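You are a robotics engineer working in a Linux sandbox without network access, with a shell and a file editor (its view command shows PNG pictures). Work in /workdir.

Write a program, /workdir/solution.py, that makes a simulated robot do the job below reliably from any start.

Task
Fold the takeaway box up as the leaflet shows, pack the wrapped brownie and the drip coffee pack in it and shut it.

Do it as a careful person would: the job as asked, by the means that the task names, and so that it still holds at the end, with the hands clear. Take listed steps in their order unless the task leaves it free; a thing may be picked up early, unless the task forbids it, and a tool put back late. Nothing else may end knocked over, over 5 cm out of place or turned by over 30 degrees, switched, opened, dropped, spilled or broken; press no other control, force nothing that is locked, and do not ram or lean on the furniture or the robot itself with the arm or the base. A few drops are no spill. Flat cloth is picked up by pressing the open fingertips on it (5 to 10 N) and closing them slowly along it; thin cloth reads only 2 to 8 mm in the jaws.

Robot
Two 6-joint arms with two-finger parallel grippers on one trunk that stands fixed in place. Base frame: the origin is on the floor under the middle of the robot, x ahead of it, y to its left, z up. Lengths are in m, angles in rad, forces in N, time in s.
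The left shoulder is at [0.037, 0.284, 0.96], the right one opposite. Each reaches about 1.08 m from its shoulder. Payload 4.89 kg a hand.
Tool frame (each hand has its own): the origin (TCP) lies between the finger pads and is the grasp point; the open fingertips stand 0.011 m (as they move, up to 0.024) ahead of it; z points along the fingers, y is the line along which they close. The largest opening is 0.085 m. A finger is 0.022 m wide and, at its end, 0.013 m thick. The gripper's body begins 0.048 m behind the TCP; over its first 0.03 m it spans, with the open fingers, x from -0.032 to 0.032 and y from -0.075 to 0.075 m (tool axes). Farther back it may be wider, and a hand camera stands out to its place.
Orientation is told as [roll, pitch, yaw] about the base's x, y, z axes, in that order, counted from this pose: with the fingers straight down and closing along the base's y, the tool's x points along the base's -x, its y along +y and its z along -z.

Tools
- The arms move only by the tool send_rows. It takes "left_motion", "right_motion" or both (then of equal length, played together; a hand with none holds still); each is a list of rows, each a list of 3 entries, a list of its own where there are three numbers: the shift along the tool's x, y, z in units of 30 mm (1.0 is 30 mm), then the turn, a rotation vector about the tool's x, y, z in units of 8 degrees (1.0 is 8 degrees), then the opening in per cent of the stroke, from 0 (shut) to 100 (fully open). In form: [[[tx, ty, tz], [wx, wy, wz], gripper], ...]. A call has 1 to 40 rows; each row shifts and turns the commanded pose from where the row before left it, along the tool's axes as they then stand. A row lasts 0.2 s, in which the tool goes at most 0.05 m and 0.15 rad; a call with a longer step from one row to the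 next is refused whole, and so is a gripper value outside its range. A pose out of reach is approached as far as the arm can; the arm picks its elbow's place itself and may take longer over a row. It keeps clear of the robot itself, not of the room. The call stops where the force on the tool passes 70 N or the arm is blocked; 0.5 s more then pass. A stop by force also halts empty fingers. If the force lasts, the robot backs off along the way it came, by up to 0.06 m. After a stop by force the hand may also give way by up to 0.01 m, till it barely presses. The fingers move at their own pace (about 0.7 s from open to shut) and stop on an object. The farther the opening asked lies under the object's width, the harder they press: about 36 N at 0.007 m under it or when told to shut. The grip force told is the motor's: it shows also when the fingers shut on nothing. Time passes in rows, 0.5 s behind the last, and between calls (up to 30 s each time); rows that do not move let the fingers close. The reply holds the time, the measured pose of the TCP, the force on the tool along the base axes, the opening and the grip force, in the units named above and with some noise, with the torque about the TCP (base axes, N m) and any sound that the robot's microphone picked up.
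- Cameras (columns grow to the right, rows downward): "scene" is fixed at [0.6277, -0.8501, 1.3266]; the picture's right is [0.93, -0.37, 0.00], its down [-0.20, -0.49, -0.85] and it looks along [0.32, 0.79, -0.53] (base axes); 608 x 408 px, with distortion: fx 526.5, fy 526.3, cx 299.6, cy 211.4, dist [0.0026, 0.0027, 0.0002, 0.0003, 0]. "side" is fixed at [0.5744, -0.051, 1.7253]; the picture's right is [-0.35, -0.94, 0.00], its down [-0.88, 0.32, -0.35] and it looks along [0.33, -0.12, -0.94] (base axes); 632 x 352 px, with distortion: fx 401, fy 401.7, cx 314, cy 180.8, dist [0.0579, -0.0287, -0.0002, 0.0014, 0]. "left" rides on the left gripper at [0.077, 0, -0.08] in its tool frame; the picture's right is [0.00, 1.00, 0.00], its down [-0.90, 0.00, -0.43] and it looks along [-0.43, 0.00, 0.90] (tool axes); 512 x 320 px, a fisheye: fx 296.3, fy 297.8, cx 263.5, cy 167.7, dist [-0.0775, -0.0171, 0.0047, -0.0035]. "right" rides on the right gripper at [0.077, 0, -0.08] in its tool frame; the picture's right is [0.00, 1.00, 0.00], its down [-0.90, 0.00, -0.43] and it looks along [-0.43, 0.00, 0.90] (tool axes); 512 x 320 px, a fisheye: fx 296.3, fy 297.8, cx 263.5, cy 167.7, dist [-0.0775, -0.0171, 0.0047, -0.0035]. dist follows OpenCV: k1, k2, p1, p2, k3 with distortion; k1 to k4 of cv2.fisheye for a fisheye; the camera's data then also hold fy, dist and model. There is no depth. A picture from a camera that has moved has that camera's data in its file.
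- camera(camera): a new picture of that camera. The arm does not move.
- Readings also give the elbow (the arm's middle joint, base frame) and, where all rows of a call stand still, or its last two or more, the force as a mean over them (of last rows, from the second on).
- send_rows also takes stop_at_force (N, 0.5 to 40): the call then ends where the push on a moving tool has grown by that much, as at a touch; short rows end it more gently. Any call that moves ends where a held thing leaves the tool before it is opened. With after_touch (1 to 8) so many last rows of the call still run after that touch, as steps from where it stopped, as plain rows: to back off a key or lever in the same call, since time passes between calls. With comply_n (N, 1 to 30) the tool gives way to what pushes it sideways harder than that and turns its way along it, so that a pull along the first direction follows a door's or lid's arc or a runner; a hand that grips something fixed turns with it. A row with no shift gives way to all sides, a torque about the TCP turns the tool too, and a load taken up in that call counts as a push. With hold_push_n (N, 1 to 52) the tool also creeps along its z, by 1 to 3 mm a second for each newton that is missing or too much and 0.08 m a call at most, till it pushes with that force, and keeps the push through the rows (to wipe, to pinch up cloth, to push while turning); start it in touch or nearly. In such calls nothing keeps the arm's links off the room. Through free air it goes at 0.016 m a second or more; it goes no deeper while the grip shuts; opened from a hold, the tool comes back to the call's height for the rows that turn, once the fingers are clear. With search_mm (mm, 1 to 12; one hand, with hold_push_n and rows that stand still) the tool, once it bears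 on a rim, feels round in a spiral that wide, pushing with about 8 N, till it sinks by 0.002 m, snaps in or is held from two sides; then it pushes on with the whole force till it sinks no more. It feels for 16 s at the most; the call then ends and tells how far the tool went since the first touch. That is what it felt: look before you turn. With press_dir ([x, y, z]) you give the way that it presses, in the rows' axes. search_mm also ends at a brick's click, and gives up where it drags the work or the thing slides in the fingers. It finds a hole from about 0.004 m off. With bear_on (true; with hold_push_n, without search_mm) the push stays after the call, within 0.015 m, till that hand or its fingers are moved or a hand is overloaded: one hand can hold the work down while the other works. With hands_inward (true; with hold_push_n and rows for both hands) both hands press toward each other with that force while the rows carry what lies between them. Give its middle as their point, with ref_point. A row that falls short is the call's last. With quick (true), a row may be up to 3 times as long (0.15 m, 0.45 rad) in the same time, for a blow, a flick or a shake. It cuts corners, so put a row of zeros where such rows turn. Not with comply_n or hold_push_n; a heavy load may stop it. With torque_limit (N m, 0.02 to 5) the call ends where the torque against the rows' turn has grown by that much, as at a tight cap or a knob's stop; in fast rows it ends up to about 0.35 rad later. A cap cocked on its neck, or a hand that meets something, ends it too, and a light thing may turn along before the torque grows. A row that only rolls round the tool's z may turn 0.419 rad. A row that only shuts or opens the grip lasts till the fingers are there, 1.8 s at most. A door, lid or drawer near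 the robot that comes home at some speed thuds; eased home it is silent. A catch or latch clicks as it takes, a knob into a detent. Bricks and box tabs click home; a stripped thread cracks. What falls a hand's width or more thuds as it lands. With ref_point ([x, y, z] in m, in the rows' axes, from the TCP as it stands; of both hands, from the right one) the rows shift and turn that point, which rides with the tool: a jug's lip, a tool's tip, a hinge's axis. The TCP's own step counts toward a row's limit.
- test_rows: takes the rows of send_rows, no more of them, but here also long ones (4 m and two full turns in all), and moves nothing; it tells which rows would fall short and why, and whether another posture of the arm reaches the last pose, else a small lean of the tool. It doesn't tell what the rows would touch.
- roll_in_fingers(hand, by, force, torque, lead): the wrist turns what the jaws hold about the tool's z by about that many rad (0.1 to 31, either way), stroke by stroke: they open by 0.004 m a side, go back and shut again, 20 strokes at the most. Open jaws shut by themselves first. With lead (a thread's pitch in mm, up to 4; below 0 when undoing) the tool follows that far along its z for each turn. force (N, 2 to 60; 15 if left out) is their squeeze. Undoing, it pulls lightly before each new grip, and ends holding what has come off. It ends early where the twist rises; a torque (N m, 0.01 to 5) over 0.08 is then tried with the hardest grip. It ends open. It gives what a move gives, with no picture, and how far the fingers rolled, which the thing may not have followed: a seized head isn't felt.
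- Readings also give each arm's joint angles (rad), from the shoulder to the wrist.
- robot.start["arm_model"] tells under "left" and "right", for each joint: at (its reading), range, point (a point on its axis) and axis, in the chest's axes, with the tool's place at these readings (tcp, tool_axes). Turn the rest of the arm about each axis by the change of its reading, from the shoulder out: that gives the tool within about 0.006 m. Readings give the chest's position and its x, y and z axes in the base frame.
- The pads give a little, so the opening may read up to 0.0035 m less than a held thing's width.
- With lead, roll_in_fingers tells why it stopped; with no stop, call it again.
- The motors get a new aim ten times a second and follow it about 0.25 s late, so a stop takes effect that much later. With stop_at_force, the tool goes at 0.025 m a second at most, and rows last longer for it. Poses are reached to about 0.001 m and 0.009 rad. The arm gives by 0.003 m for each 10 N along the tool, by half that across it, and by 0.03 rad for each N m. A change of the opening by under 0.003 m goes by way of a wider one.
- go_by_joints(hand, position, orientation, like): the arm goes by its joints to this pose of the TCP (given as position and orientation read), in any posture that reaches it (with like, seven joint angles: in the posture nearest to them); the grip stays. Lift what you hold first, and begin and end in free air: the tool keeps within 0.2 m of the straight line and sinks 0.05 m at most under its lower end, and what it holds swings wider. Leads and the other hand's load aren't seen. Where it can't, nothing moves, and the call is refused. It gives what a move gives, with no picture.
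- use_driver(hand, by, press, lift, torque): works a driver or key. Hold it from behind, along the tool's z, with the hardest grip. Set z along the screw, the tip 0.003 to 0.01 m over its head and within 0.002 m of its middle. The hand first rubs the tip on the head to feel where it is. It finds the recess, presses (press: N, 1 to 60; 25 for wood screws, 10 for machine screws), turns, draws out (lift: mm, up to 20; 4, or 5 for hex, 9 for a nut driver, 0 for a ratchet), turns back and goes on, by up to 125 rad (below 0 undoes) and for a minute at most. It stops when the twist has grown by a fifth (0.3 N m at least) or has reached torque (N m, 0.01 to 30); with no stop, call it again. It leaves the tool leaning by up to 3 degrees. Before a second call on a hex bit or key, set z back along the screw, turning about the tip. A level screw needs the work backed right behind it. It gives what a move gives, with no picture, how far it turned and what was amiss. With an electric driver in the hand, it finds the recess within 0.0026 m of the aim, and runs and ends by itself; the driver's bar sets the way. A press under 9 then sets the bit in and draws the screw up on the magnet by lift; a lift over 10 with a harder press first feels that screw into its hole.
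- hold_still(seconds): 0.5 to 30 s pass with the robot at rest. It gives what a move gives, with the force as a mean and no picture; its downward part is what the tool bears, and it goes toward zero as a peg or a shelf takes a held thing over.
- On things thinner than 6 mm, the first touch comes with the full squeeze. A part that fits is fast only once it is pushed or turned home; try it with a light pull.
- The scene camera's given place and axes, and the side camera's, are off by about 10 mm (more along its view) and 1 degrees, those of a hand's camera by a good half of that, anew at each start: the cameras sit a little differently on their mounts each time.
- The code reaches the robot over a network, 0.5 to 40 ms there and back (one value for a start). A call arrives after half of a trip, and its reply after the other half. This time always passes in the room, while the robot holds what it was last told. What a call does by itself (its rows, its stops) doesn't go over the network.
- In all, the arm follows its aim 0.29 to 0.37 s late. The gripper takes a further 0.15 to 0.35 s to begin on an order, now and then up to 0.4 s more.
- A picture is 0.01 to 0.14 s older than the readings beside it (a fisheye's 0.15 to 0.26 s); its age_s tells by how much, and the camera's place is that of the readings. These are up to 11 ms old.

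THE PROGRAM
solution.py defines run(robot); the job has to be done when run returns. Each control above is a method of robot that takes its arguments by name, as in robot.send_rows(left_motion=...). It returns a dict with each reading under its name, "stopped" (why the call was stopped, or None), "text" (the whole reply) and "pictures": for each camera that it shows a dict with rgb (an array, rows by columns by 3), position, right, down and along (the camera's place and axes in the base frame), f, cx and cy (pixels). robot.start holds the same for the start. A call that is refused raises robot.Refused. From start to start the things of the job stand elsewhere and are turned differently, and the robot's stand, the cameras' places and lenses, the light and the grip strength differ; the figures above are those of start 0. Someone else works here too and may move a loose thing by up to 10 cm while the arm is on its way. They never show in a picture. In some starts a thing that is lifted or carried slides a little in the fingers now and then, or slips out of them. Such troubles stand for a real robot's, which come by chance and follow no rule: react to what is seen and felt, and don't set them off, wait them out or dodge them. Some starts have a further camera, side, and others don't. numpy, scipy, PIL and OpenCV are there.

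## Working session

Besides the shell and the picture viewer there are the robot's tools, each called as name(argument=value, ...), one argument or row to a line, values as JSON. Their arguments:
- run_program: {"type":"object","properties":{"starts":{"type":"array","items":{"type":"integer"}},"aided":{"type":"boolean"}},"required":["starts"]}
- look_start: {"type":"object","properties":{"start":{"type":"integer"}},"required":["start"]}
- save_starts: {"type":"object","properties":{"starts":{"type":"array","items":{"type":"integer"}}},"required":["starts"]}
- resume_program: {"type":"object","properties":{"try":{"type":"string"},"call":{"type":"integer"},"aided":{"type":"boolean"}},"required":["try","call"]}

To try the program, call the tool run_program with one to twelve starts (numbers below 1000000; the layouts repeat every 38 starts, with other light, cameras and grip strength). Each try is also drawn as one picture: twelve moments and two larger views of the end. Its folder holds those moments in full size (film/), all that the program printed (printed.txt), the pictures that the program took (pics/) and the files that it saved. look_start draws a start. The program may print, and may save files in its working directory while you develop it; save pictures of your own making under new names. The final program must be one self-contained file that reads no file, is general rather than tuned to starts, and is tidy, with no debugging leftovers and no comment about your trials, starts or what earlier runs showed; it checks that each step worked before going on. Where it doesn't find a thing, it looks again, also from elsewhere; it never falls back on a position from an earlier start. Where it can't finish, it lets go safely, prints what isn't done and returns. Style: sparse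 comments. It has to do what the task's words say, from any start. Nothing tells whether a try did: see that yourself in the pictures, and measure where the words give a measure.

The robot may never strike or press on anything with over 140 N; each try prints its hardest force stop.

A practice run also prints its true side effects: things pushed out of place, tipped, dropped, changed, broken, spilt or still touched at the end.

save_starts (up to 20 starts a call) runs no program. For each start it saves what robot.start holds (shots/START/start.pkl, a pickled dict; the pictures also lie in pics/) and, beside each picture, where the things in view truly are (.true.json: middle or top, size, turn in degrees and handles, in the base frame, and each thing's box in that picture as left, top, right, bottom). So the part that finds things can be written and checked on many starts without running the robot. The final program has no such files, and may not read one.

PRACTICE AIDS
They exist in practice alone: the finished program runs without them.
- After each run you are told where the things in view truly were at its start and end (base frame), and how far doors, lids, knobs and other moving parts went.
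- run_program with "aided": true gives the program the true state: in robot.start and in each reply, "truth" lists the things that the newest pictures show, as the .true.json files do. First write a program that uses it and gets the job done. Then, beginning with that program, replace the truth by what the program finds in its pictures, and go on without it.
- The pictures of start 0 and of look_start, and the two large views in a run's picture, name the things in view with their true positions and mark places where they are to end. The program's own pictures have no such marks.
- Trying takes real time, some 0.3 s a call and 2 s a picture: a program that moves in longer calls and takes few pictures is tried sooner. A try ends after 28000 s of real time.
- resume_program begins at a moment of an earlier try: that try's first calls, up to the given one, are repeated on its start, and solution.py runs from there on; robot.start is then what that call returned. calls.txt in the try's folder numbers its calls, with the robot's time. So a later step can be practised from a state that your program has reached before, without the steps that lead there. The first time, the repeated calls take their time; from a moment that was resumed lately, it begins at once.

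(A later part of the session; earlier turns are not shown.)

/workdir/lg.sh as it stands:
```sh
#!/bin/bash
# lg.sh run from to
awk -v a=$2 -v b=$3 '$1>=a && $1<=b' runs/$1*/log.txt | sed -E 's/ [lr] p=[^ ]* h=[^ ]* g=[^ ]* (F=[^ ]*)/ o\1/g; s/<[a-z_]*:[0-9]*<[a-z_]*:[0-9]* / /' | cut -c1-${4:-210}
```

run_program(
  starts=[16,1,8,12],
  aided=true,
)

```text
start 16: the program ran to its end; ended at 884 s after 513 calls; force stops 0; side effects: none; picture: runs/070_start16/film.png
truly, at the start (base frame, m): takeaway box middle [0.8, 0.01, 0.749], turned -90.0 degrees; wrapped brownie middle [1.013, 0.208, 0.756], turned -128.0 degrees; takeaway box inside top [0.804, 0.01, 0.751], turned -90.0 degrees; drip coffee pack middle [0.921, -0.247, 0.756], turned 37.0 degrees; takeaway box left inner wall middle [0.8, 0.191, 0.749], turned to -0.0 degrees (shut 90.0, open 0.0); takeaway box left wall top middle [0.8, 0.16, 0.749], turned to -0.0 degrees (shut 90.0, open 0.0); takeaway box left front ear middle [0.729, 0.114, 0.749], turned to -0.0 degrees (shut 90.0, open 0.0); takeaway box left outer wall middle [0.8, 0.128, 0.749], turned to 0.0 degrees (shut 90.0, open 0.0); takeaway box left back ear middle [0.871, 0.114, 0.749], turned to 0.0 degrees (shut 90.0, open 0.0); takeaway box right front ear middle [0.729, -0.094, 0.749], turned to -0.0 degrees (shut 90.0, open 0.0); takeaway box front wall middle [0.727, 0.01, 0.749], turned to 0.0 degrees (shut 90.0, open 0.0); takeaway box left lid wing middle [0.944, 0.108, 0.749], turned to 0.0 degrees (shut 90.0, open 0.0); takeaway box right inner wall middle [0.8, -0.171, 0.749], turned to -0.0 degrees (shut 90.0, open 0.0); takeaway box right wall top middle [0.8, -0.14, 0.749], turned to -0.0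 degrees (shut 90.0, open 0.0); takeaway box right outer wall middle [0.8, -0.108, 0.749], turned to 0.0 degrees (shut 90.0, open 0.0); takeaway box back wall middle [0.873, 0.01, 0.749], turned to -0.0 degrees (shut 90.0, open 0.0)
truly, at the end (base frame, m): takeaway box middle [0.76, -0.01, 0.749], turned -81.0 degrees; wrapped brownie middle [1.014, 0.208, 0.756], turned -128.0 degrees; takeaway box inside top [0.764, -0.009, 0.751], turned -81.0 degrees; drip coffee pack middle [0.76, -0.01, 0.759], turned 99.0 degrees; takeaway box right wall top middle [0.774, -0.094, 0.808], turned to 83.4 degrees (shut 90.0, open 0.0); takeaway box left wall top middle [0.746, 0.074, 0.808], turned to 84.6 degrees (shut 90.0, open 0.0); takeaway box right front ear middle [0.75, -0.098, 0.776], turned to 89.3 degrees (shut 90.0, open 0.0); takeaway box left front ear middle [0.722, 0.07, 0.776], turned to 89.3 degrees (shut 90.0, open 0.0); takeaway box right outer wall middle [0.775, -0.097, 0.779], turned to 89.5 degrees (shut 90.0, open 0.0); takeaway box left outer wall middle [0.746, 0.077, 0.779], turned to 89.5 degrees (shut 90.0, open 0.0); takeaway box right inner wall middle [0.774, -0.09, 0.78], turned to 95.8 degrees (shut 90.0, open 0.0); takeaway box left inner wall middle [0.747, 0.07, 0.78], turned to 94.7 degrees (shut 90.0, open 0.0); takeaway box right lid wing middle [0.833, -0.075, 0.851], turned to 93.1 degrees (shut 90.0, open 0.0); takeaway box left lid wing middle [0.808, 0.076, 0.851], turned to 91.3 degrees (shut 90.0, open 0.0); takeaway box right back ear middle [0.799, -0.09, 0.777], turned to 89.3 degrees (shut 90.0, open 0.0); takeaway box left back ear middle [0.771, 0.078, 0.777], turned to 89.3 degrees (shut 90.0, open 0.0)
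truly, parts that move: takeaway box left inner wall turns from 90 (shut) to 0 (open) degrees: -0 at the start, -0 to 105.3 on the way, 94.7 at the end; takeaway box left wall top turns from 90 (shut) to 0 (open) degrees: -0 at the start, -0 to 98.2 on the way, 84.6 at the end; takeaway box left front ear turns from 90 (shut) to 0 (open) degrees: -0 at the start, -70.7 to 150.8 on the way, 89.3 at the end; takeaway box left outer wall turns from 90 (shut) to 0 (open) degrees: 0 at the start, 0 to 90.5 on the way, 89.5 at the end; takeaway box left back ear turns from 90 (shut) to 0 (open) degrees: 0 at the start, -62.6 to 151.8 on the way, 89.3 at the end; takeaway box right front ear turns from 90 (shut) to 0 (open) degrees: -0 at the start, -69 to 152.6 on the way, 89.3 at the end; takeaway box front wall turns from 90 (shut) to 0 (open) degrees: 0 at the start, 0 to 158.6 on the way, 91.1 at the end; takeaway box left lid wing turns from 90 (shut) to 0 (open) degrees: 0 at the start, 0 to 157.5 on the way, 91.3 at the end
89 oL=89/90 tL=87/85 iL=95/95 eFR=90/89 eBR=92/89 oR=89/90 tR=86/81 iR=95/98 wR=92/93
#375 t=683 look 0.82 at 758,-9,10 err [-1.3, 1.7, 0.2, -0.1] cof[2, 1, 0] bro[3, 5, 0] front=92/91 back=90/90 lid=-47/-48 flap=56/? eFL=90/? eBL=83/? oL=89/? tL=87/85 iL=95/95 eFR=90/89 eBR=92/89 oR=91/90 tR=86/82 iR=95/99 wR=92/93
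#391 t=729 look 0.90 at 759,-9,9 err [-0.5, 0.7, 0.2, 0.5] cof[2, 1, 0] bro[3, 5, 0] front=91/91 back=91/90 lid=-48/-48 flap=56/? eFL=90/? eBL=83/? oL=89/? tL=87/85 iL=95/95 wL=94/91 eFR=90/89 eBR=92/89 oR=91/90 tR=86/83 iR=95/97 wR=92/93
== 15 free the tray (call 391)
#396 t=737 look 0.87 at 760,-9,10 err [0.3, 0.6, 0.2, 0.6] cof[2, 1, 0] bro[3, 5, 0] front=92/? back=90/? lid=-48/? flap=56/? eFL=90/89 eBL=83/89 oL=90/90 tL=87/85 iL=95/95 wL=94/91 eFR=90/89 eBR=92/89 oR=88/90 tR=86/83 iR=95/96 wR=91/93
== 16 pack the coffee (call 398)
#417 t=772 look 0.86 at 760,-9,9 err [0.5, 0.6, 0.2, 0.5] bro[3, 5, 0] front=94/91 back=90/90 lid=-47/-48 flap=56/53 eFL=90/89 eBL=83/? oL=90/? tL=88/85 iL=95/? wL=95/? eFR=90/89 eBR=92/89 oR=89/90 tR=86/83 iR=95/96 wR=90/93
== 17 pack the brownie (call 418)
While trying to pack the brownie: the brownie was not found
   withdraw at call 440 ['<lambda>:1376', 'pack:1252', 'pick:1234', 'shove:1188', 'approach:1183']
#445 t=807 look 0.94 at 760,-10,10 err [-0.3, 0.5, 0.2, 0.6] bro[2, 4, -2] front=95/91 back=90/90 lid=-48/-48 flap=55/53 eFL=90/89 eBL=83/89 oL=89/90 tL=88/85 iL=95/95 wL=95/91 eFR=90/89 eBR=92/? oR=89/? tR=87/83 iR=95/? wR=92/?
While trying to pack the brownie: the brownie was not found
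   withdraw at call 461 ['<lambda>:1376', 'pack:1252', 'pick:1234', 'shove:1188', 'approach:1183']
#466 t=831 look 0.91 at 759,-9,10 err [-0.7, 0.7, 0.2, 0.6] bro[2, 4, -2] front=95/91 back=91/90 lid=-48/-48 flap=57/53 eFL=90/89 eBL=83/89 oL=89/90 tL=88/85 iL=95/95 wL=94/91 eFR=90/89 eBR=92/? oR=89/? tR=88/83 iR=95/? wR=92/?
While trying to pack the brownie: the brownie was not found
   withdraw at call 482 ['<lambda>:1376', 'pack:1252', 'pick:1234', 'shove:1188', 'approach:1183']
#487 t=854 look 0.91 at 759,-10,10 err [-0.8, 0.5, 0.2, 0.6] bro[2, 4, -2] front=96/91 back=90/90 lid=-48/-48 flap=58/53 eFL=90/89 eBL=83/89 oL=88/90 tL=88/85 iL=95/95 wL=93/91 eFR=90/89 eBR=92/? oR=89/? tR=89/83 iR=95/? wR=92/?
While trying to pack the brownie: the brownie was not found
   withdraw at call 509 ['<lambda>:1376', 'pack:1252', 'pick:1234', 'shove:1188', 'approach:1183']
FAILED at call 512 Failed('gave up') []
real 1299 sim 883.8

start 1: the program ran to its end; ended at 186 s after 126 calls; force stops 3, the hardest at 119 N; side effects: takeaway box is still touched; picture: runs/070_start1/film.png
truly, at the start (base frame, m): takeaway box middle [0.629, -0.205, 0.749], turned -45.0 degrees; wrapped brownie middle [0.475, 0.031, 0.756], turned 77.0 degrees; takeaway box inside top [0.632, -0.202, 0.751], turned -45.0 degrees; drip coffee pack middle [0.917, -0.178, 0.756], turned -150.0 degrees; takeaway box right front ear middle [0.652, -0.329, 0.749], turned to -0.0 degrees (shut 90.0, open 0.0); takeaway box left inner wall middle [0.501, -0.077, 0.749], turned to -0.0 degrees (shut 90.0, open 0.0); takeaway box front wall middle [0.578, -0.257, 0.749], turned to 0.0 degrees (shut 90.0, open 0.0); takeaway box right outer wall middle [0.712, -0.288, 0.749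], turned to 0.0 degrees (shut 90.0, open 0.0); takeaway box right wall top middle [0.735, -0.311, 0.749], turned to -0.0 degrees (shut 90.0, open 0.0); takeaway box right inner wall middle [0.757, -0.333, 0.749], turned to -0.0 degrees (shut 90.0, open 0.0); takeaway box left wall top middle [0.523, -0.099, 0.749], turned to -0.0 degrees (shut 90.0, open 0.0); takeaway box left outer wall middle [0.546, -0.122, 0.749], turned to 0.0 degrees (shut 90.0, open 0.0); takeaway box right back ear middle [0.753, -0.228, 0.749], turned to 0.0 degrees (shut 90.0, open 0.0); takeaway box left back ear middle [0.606, -0.081, 0.749], turned to 0.0 degrees (shut 90.0, open 0.0); takeaway box left front ear middle [0.505, -0.182, 0.749], turned to -0.0 degrees (shut 90.0, open 0.0); takeaway box back wall middle [0.681, -0.153, 0.749], turned to -0.0 degrees (shut 90.0, open 0.0)
truly, at the end (base frame, m): takeaway box middle [0.561, -0.185, 0.749], turned -65.0 degrees; wrapped brownie middle [0.469, 0.051, 0.756], turned 80.0 degrees; takeaway box inside top [0.565, -0.184, 0.751], turned -65.0 degrees; drip coffee pack middle [0.917, -0.178, 0.756], turned -150.0 degrees; takeaway box front wall middle [0.495, -0.216, 0.75], turned to 1.2 degrees (shut 90.0, open 0.0); takeaway box right front ear middle [0.54, -0.309, 0.75], turned to 0.2 degrees (shut 90.0, open 0.0); takeaway box right outer wall middle [0.61, -0.292, 0.75], turned to 0.6 degrees (shut 90.0, open 0.0); takeaway box back wall middle [0.626, -0.156, 0.759], turned to 19.2 degrees (shut 90.0, open 0.0); takeaway box right lid wing middle [0.713, -0.224, 0.804], turned to 1.1 degrees (shut 90.0, open 0.0); takeaway box right back ear middle [0.668, -0.251, 0.759], turned to 0.0 degrees (shut 90.0, open 0.0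); takeaway box right wall top middle [0.624, -0.322, 0.75], turned to 0.3 degrees (shut 90.0, open 0.0); takeaway box left front ear middle [0.453, -0.121, 0.75], turned to 0.1 degrees (shut 90.0, open 0.0); takeaway box left outer wall middle [0.512, -0.078, 0.75], turned to 0.4 degrees (shut 90.0, open 0.0); takeaway box lid middle [0.673, -0.134, 0.804], turned to 37.1 degrees (shut 90.0, open 0.0); takeaway box right inner wall middle [0.637, -0.35, 0.751], turned to 0.2 degrees (shut 90.0, open 0.0); takeaway box left back ear middle [0.582, -0.062, 0.758], turned to 0.0 degrees (shut 90.0, open 0.0)
truly, parts that move: takeaway box right front ear turns from 90 (shut) to 0 (open) degrees: -0 at the start, -0 to 0.2 on the way, 0.2 at the end; takeaway box left inner wall turns from 90 (shut) to 0 (open) degrees: -0 at the start, -0 to -0 on the way, -0 at the end; takeaway box front wall turns from 90 (shut) to 0 (open) degrees: 0 at the start, 0 to 1.2 on the way, 1.2 at the end; takeaway box right outer wall turns from 90 (shut) to 0 (open) degrees: 0 at the start, 0 to 0.6 on the way, 0.6 at the end; takeaway box right wall top turns from 90 (shut) to 0 (open) degrees: -0 at the start, -0 to 0.3 on the way, 0.3 at the end; takeaway box right inner wall turns from 90 (shut) to 0 (open) degrees: -0 at the start, -0 to 0.2 on the way, 0.2 at the end; takeaway box left wall top turns from 90 (shut) to 0 (open) degrees: -0 at the start, -0 to 1 on the way, 0.9 at the end; takeaway box left outer wall turns from 90 (shut) to 0 (open) degrees: 0 at the start, 0 to 0.9 on the way, 0.4 at the end
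] bro[-2, -14, 8] back=19/20 lid=39/38
#60 t=97 look 0.61 at 571,-193,28 err [0.9, 0.5, -0.0, 0.6] cof[5, 4, 1] bro[1, -23, 7] back=19/19 lid=39/38
#68 t=108 look 0.64 at 570,-194,28 err [-0.1, -0.6, -0.0, 0.5] cof[5, 4, 1] bro[1, -24, 7] back=20/19 lid=38/38
#73 t=117 look 0.61 at 566,-190,26 err [0.4, -0.1, 0.1, 0.7] cof[5, 4, 1] bro[1, -28, 5] back=19/19 lid=38/38
#81 t=127 look 0.64 at 566,-190,26 err [-0.1, -0.3, 0.1, 0.7] cof[5, 4, 1] bro[1, -29, 5] back=20/19 lid=38/38
While trying to raise the back wall: a hand was stopped: stopped in row 10 (left hand): the force on the tool passed its limit at 91 N (the readings are from after the stop) (hand on the other arm); the commanded pose is now the measured one
   withdraw at call 82 ['raise_back:947', 'arrive:401', 'go:398', 'move:392']
#87 t=135 look 0.62 at 565,-189,26 err [0.2, 0.1, -0.0, 0.7] cof[5, 4, 1] bro[2, -30, 5] back=20/19 lid=36/37 eBL=-3/0
#94 t=146 look 0.63 at 566,-189,26 err [0.5, -0.5, -0.0, 0.6] cof[5, 4, 1] bro[2, -30, 5] back=19/19 lid=37/37 eBL=-1/0
While trying to raise the back wall: a hand was stopped: stopped in row 10 (left hand): the force on the tool passed its limit at 119 N (the readings are from after the stop) (hand on the other arm); the commanded pose is now the measured one
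   withdraw at call 95 ['raise_back:947', 'arrive:401', 'go:398', 'move:392']
#100 t=153 look 0.63 at 563,-187,25 err [-0.5, -0.3, 0.2, 0.2] cof[5, 4, 1] bro[3, -33, 5] back=20/19 lid=36/37 eBL=-2/0 eBR=1/0
#107 t=163 look 0.63 at 563,-187,25 err [-0.2, 0.5, 0.2, 0.2] cof[5, 4, 1] bro[3, -33, 5] back=20/19 lid=37/37 eBL=-1/0 eBR=0/0
While trying to raise the back wall: a hand was stopped: stopped in row 10 (left hand): the force on the tool passed its limit at 78 N (the readings are from after the stop) (hand on the other arm); the commanded pose is now the measured one
   withdraw at call 108 ['raise_back:947', 'arrive:401', 'go:398', 'move:392']
#113 t=171 look 0.63 at 563,-186,25 err [-0.2, 0.2, 0.1, 0.2] cof[5, 4, 1] bro[3, -34, 5] back=20/19 lid=36/37 eBL=-3/0
#121 t=182 look 0.62 at 563,-186,25 err [-0.3, -0.3, 0.1, 0.3] cof[5, 4, 1] bro[3, -34, 5] back=20/19 lid=36/37 eBL=-2/0
While trying to raise the back wall: a hand was stopped: stopped in row 10 (right hand): the arm was blocked (upper arm on the other arm); the commanded pose is now the measured one
   withdraw at call 122 ['raise_back:947', 'arrive:401', 'go:398', 'move:392']
FAILED at call 125 Failed('gave up') []
real 288 sim 186.0

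start 8: the program ran to its end; ended at 104 s after 65 calls; force stops 0; side effects: none; picture: runs/070_start8/film.png
truly, at the start (base frame, m): takeaway box middle [0.832, 0.004, 0.749], turned 139.0 degrees; wrapped brownie middle [0.89, 0.211, 0.756], turned -96.0 degrees; takeaway box inside top [0.83, 0.001, 0.751], turned 139.0 degrees; drip coffee pack middle [0.869, -0.306, 0.756], turned -152.0 degrees; takeaway box right inner wall middle [0.695, 0.122, 0.749], turned to -0.0 degrees (shut 90.0, open 0.0); takeaway box right wall top middle [0.718, 0.102, 0.749], turned to -0.0 degrees (shut 90.0, open 0.0); takeaway box right outer wall middle [0.743, 0.081, 0.749], turned to 0.0 degrees (shut 90.0, open 0.0); takeaway box tuck flap middle [0.694, -0.157, 0.749], turned to -0.0 degrees (shut 90.0, open 0.0); takeaway box right front ear middle [0.8, 0.126, 0.749], turned to -0.0 degrees (shut 90.0, open 0.0); takeaway box right back ear middle [0.707, 0.018, 0.749], turned to 0.0 degrees (shut 90.0, open 0.0); takeaway box left lid wing middle [0.812, -0.169, 0.749], turned to 0.0 degrees (shut 90.0, open 0.0); takeaway box lid middle [0.738, -0.106, 0.749], turned to -0.0 degrees (shut 90.0, open 0.0); takeaway box right lid wing middle [0.664, -0.041, 0.749], turned to 0.0 degrees (shut 90.0, open 0.0); takeaway box left back ear middle [0.864, -0.118, 0.749], turned to 0.0 degrees (shut 90.0, open 0.0); takeaway box back wall middle [0.784, -0.052, 0.749], turned to -0.0 degrees (shut 90.0, open 0.0); takeaway box front wall middle [0.879, 0.059, 0.749], turned to 0.0 degrees (shut 90.0, open 0.0)
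truly, at the end (base frame, m): takeaway box middle [0.77, -0.016, 0.749], turned 163.0 degrees; wrapped brownie middle [0.889, 0.21, 0.756], turned -96.0 degrees; takeaway box inside top [0.769, -0.02, 0.751], turned 163.0 degrees; drip coffee pack middle [0.869, -0.306, 0.756], turned -152.0 degrees; takeaway box right front ear middle [0.692, 0.083, 0.75], turned to 0.0 degrees (shut 90.0, open 0.0); takeaway box tuck flap middle [0.708, -0.219, 0.75], turned to 0.0 degrees (shut 90.0, open 0.0); takeaway box right lid wing middle [0.635, -0.125, 0.75], turned to 0.2 degrees (shut 90.0, open 0.0); takeaway box front wall middle [0.792, 0.054, 0.75], turned to 0.1 degrees (shut 90.0, open 0.0); takeaway box right wall top middle [0.627, 0.028, 0.75], turned to -0.0 degrees (shut 90.0, open 0.0); takeaway box right outer wall middle [0.658, 0.019, 0.75], turned to 0.1 degrees (shut 90.0, open 0.0); takeaway box right inner wall middle [0.597, 0.037, 0.75], turned to -0.0 degrees (shut 90.0, open 0.0); takeaway box lid middle [0.728, -0.154, 0.75], turned to 0.0 degrees (shut 90.0, open 0.0); takeaway box right back ear middle [0.65, -0.054, 0.75], turned to 0.2 degrees (shut 90.0, open 0.0); takeaway box back wall middle [0.749, -0.086, 0.749], turned to -0.0 degrees (shut 90.0, open 0.0); takeaway box left lid wing middle [0.822, -0.182, 0.75], turned to 0.2 degrees (shut 90.0, open 0.0); takeaway box left front ear middle [0.89, 0.022, 0.75], turned to 0.0 degrees (shut 90.0, open 0.0)
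truly, parts that move: takeaway box right inner wall turns from 90 (shut) to 0 (open) degrees: -0 at the start, -0 to -0 on the way, -0 at the end; takeaway box right wall top turns from 90 (shut) to 0 (open) degrees: -0 at the start, -0 to -0 on the way, -0 at the end; takeaway box right outer wall turns from 90 (shut) to 0 (open) degrees: 0 at the start, 0 to 0.1 on the way, 0.1 at the end; takeaway box tuck flap turns from 90 (shut) to 0 (open) degrees: -0 at the start, -0 to -0 on the way, 0 at the end; takeaway box right front ear turns from 90 (shut) to 0 (open) degrees: -0 at the start, -0 to -0 on the way, 0 at the end; takeaway box right back ear turns from 90 (shut) to 0 (open) degrees: 0 at the start, 0 to 0.2 on the way, 0.2 at the end; takeaway box left lid wing turns from 90 (shut) to 0 (open) degrees: 0 at the start, 0 to 0.2 on the way, 0.2 at the end; takeaway box lid turns from 90 (shut) to 0 (open) degrees: -0 at the start, -0 to 0.1 on the way, 0 at the end
== 0 find the blank (call 0)
#12 t=16 survey at 833,3,-131 err [-0.0, 0.9, 1.5, -0.1] cof[-1, 0, -1] 
table {'x': 613, 'y': 3, 'z': 750, 'yaw': 0} mounts [-8.7, 3.7, -0.5, -0.4, 0.1, -0.3, 0.2, 7.3, 1.4, 2.7, -0.0, 0.6, -0.3, -0.1] ['coffee']
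== 1 hold the blank (call 12)
#20 t=34 look 0.72 at 832,4,-131 err [0.3, 0.2, 1.5, -0.2] cof[-1, 0, -1] 
While trying to hold the blank: the box was not recognised
   withdraw at call 34 ['hold_blank:918', 'free:788', 'look:1493', 'look:752']
While trying to hold the blank: the box was not recognised
   withdraw at call 43 ['look:1493', 'look:752']
While trying to hold the blank: the box was not recognised
   withdraw at call 52 ['look:1493', 'look:752']
While trying to hold the blank: the box was not recognised
   withdraw at call 61 ['look:1493', 'look:752']
FAILED at call 64 Failed('gave up') []
real 176 sim 104.4

start 12: the program ran to its end; ended at 562 s after 379 calls; force stops 0; side effects: none; picture: runs/070_start12/film.png
truly, at the start (base frame, m): takeaway box middle [0.742, -0.038, 0.749], turned -89.0 degrees; wrapped brownie middle [0.787, 0.227, 0.756], turned 133.0 degrees; takeaway box inside top [0.746, -0.038, 0.751], turned -89.0 degrees; drip coffee pack middle [0.957, -0.276, 0.756], turned -115.0 degrees; takeaway box right inner wall middle [0.744, -0.22, 0.749], turned to -0.0 degrees (shut 90.0, open 0.0); takeaway box right front ear middle [0.672, -0.143, 0.749], turned to -0.0 degrees (shut 90.0, open 0.0); takeaway box right wall top middle [0.744, -0.188, 0.749], turned to -0.0 degrees (shut 90.0, open 0.0); takeaway box right outer wall middle [0.743, -0.156, 0.749], turned to 0.0 degrees (shut 90.0, open 0.0); takeaway box left inner wall middle [0.74, 0.143, 0.749], turned to -0.0 degrees (shut 90.0, open 0.0); takeaway box right back ear middle [0.814, -0.141, 0.749], turned to 0.0 degrees (shut 90.0, open 0.0); takeaway box front wall middle [0.669, -0.039, 0.749], turned to 0.0 degrees (shut 90.0, open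 0.0); takeaway box left wall top middle [0.74, 0.111, 0.749], turned to -0.0 degrees (shut 90.0, open 0.0); takeaway box left front ear middle [0.669, 0.064, 0.749], turned to -0.0 degrees (shut 90.0, open 0.0); takeaway box left outer wall middle [0.741, 0.079, 0.749], turned to 0.0 degrees (shut 90.0, open 0.0); takeaway box right lid wing middle [0.887, -0.135, 0.749], turned to 0.0 degrees (shut 90.0, open 0.0); takeaway box back wall middle [0.815, -0.038, 0.749], turned to -0.0 degrees (shut 90.0, open 0.0)
truly, at the end (base frame, m): takeaway box middle [0.71, -0.039, 0.749], turned -95.0 degrees; wrapped brownie middle [0.787, 0.227, 0.756], turned 133.0 degrees; takeaway box inside top [0.714, -0.04, 0.751], turned -95.0 degrees; drip coffee pack middle [0.956, -0.276, 0.756], turned -115.0 degrees; takeaway box left inner wall middle [0.725, 0.141, 0.75], turned to -0.0 degrees (shut 90.0, open 0.0); takeaway box right inner wall middle [0.695, -0.22, 0.75], turned to -0.0 degrees (shut 90.0, open 0.0); takeaway box left front ear middle [0.659, 0.065, 0.775], turned to -39.4 degrees (shut 90.0, open 0.0); takeaway box left wall top middle [0.722, 0.11, 0.75], turned to 0.5 degrees (shut 90.0, open 0.0); takeaway box right wall top middle [0.697, -0.189, 0.75], turned to 0.7 degrees (shut 90.0, open 0.0); takeaway box right front ear middle [0.674, -0.121, 0.779], turned to 91.5 degrees (shut 90.0, open 0.0); takeaway box left outer wall middle [0.72, 0.078, 0.75], turned to 0.0 degrees (shut 90.0, open 0.0); takeaway box right outer wall middle [0.7, -0.157, 0.749], turned to 0.0 degrees (shut 90.0, open 0.0); takeaway box left lid wing middle [0.805, 0.051, 0.832], turned to -0.0 degrees (shut 90.0, open 0.0); takeaway box right lid wing middle [0.788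, -0.144, 0.832], turned to 1.6 degrees (shut 90.0, open 0.0); takeaway box right back ear middle [0.733, -0.127, 0.78], turned to 90.0 degrees (shut 90.0, open 0.0); takeaway box left back ear middle [0.779, 0.054, 0.774], turned to -42.3 degrees (shut 90.0, open 0.0)
truly, parts that move: takeaway box right inner wall turns from 90 (shut) to 0 (open) degrees: -0 at the start, -0 to -0 on the way, -0 at the end; takeaway box right front ear turns from 90 (shut) to 0 (open) degrees: -0 at the start, -69.1 to 154.7 on the way, 91.5 at the end; takeaway box right wall top turns from 90 (shut) to 0 (open) degrees: -0 at the start, -0 to 0.7 on the way, 0.7 at the end; takeaway box right outer wall turns from 90 (shut) to 0 (open) degrees: 0 at the start, -0.1 to 0.3 on the way, 0 at the end; takeaway box left inner wall turns from 90 (shut) to 0 (open) degrees: -0 at the start, -0 to -0 on the way, -0 at the end; takeaway box right back ear turns from 90 (shut) to 0 (open) degrees: 0 at the start, -76.1 to 152.2 on the way, 90 at the end; takeaway box front wall turns from 90 (shut) to 0 (open) degrees: 0 at the start, 0 to 158.7 on the way, 83.3 at the end; takeaway box left wall top turns from 90 (shut) to 0 (open) degrees: -0 at the start, -0 to 0.6 on the way, 0.5 at the end
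cof[-1, -3, -1] bro[0, 2, -1] front=96/94 back=79/80 lid=-42/-43 eFL=-38/-40 eBL=-36/-43 eFR=-37/-39 eBR=-43/?
#104 t=187 look 0.81 at 715,-38,-4 err [-1.3, 0.0, -0.2, -0.4] cof[-1, -3, -1] bro[0, 2, -1] front=96/94 back=78/80 lid=-42/-44 eFL=-38/-40 eBL=-36/-43 eFR=-38/-39 eBR=-43/?
#124 t=237 look 0.85 at 714,-38,-4 err [-0.7, 0.4, 0.1, -0.4] cof[-1, -3, -1] bro[0, 2, -1] front=89/83 back=79/80 lid=-42/-44 eFL=-40/-40 eBL=-36/-43 eFR=90/92 eBR=90/?
== 6 fold the left ears (call 124)
#130 t=245 look 0.82 at 714,-38,-5 err [-0.7, 0.4, 0.1, -0.8] cof[-1, -3, -1] bro[0, 2, -1] front=85/? back=82/? lid=-45/? eFL=-41/-40 eBL=-41/-43 eFR=90/92 eBR=94/90
#137 t=257 look 0.78 at 715,-37,-5 err [-0.3, 0.5, 0.1, -0.8] cof[-1, -3, -1] bro[0, 2, -1] front=84/83 back=79/80 lid=-42/-44 eFL=-40/-40 eBL=-43/? eFR=90/92 eBR=94/90
While trying to fold the left ears: the brownie was not found
   withdraw at call 183 ['fold_ears:993', 'clear_way:1202', 'shove:1188', 'approach:1183']
#193 t=326 look 0.80 at 714,-39,-5 err [-0.4, 0.4, 0.3, -0.8] cof[0, -3, -1] bro[1, 1, 1] front=83/83 back=81/80 lid=-45/-44 eFL=-40/-40 eBL=-42/-42 eFR=90/? eBR=96/?
#200 t=336 look 0.77 at 714,-38,-5 err [-0.4, 0.9, 0.3, -0.8] cof[-1, -3, -1] bro[0, 2, -1] front=83/83 back=80/80 lid=-42/-44 eFL=-41/-40 eBL=-43/? eFR=90/92 eBR=96/90
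While trying to fold the left ears: the brownie was not found
   withdraw at call 248 ['fold_ears:993', 'clear_way:1202', 'shove:1188', 'approach:1183']
#258 t=408 look 0.79 at 712,-39,-5 err [0.2, 1.0, 0.3, 0.0] cof[0, -3, -1] bro[0, 0, -1] front=85/83 back=83/80 lid=-47/-44 eFL=-41/-40 eBL=-41/-42 eFR=90/? eBR=97/?
#265 t=419 look 0.79 at 712,-39,-5 err [0.1, 1.2, 0.3, -1.0] cof[0, -3, -1] bro[0, 2, -1] front=84/83 back=80/80 lid=-43/-44 eFL=-41/-40 eBL=-43/? eFR=90/92 eBR=97/90
While trying to fold the left ears: the brownie was not found
   withdraw at call 309 ['fold_ears:993', 'clear_way:1202', 'shove:1188', 'approach:1183']
#319 t=486 look 0.78 at 711,-39,-5 err [0.0, 1.3, 0.0, -0.1] cof[0, -3, -1] bro[0, 2, -1] front=85/83 back=83/80 lid=-46/-44 eFL=-40/-40 eBL=-41/-42 eFR=90/? eBR=97/?
#326 t=498 look 0.80 at 711,-39,-5 err [0.2, 0.5, 0.0, -0.1] cof[0, -3, -1] bro[0, 2, -1] front=84/83 back=80/80 lid=-42/-44 eFL=-40/-40 eBL=-43/? eFR=90/92 eBR=97/90
While trying to fold the left ears: the brownie was not found
   withdraw at call 370 ['fold_ears:993', 'clear_way:1202', 'shove:1188', 'approach:1183']
FAILED at call 378 Failed('gave up') []
real 855 sim 561.9
```

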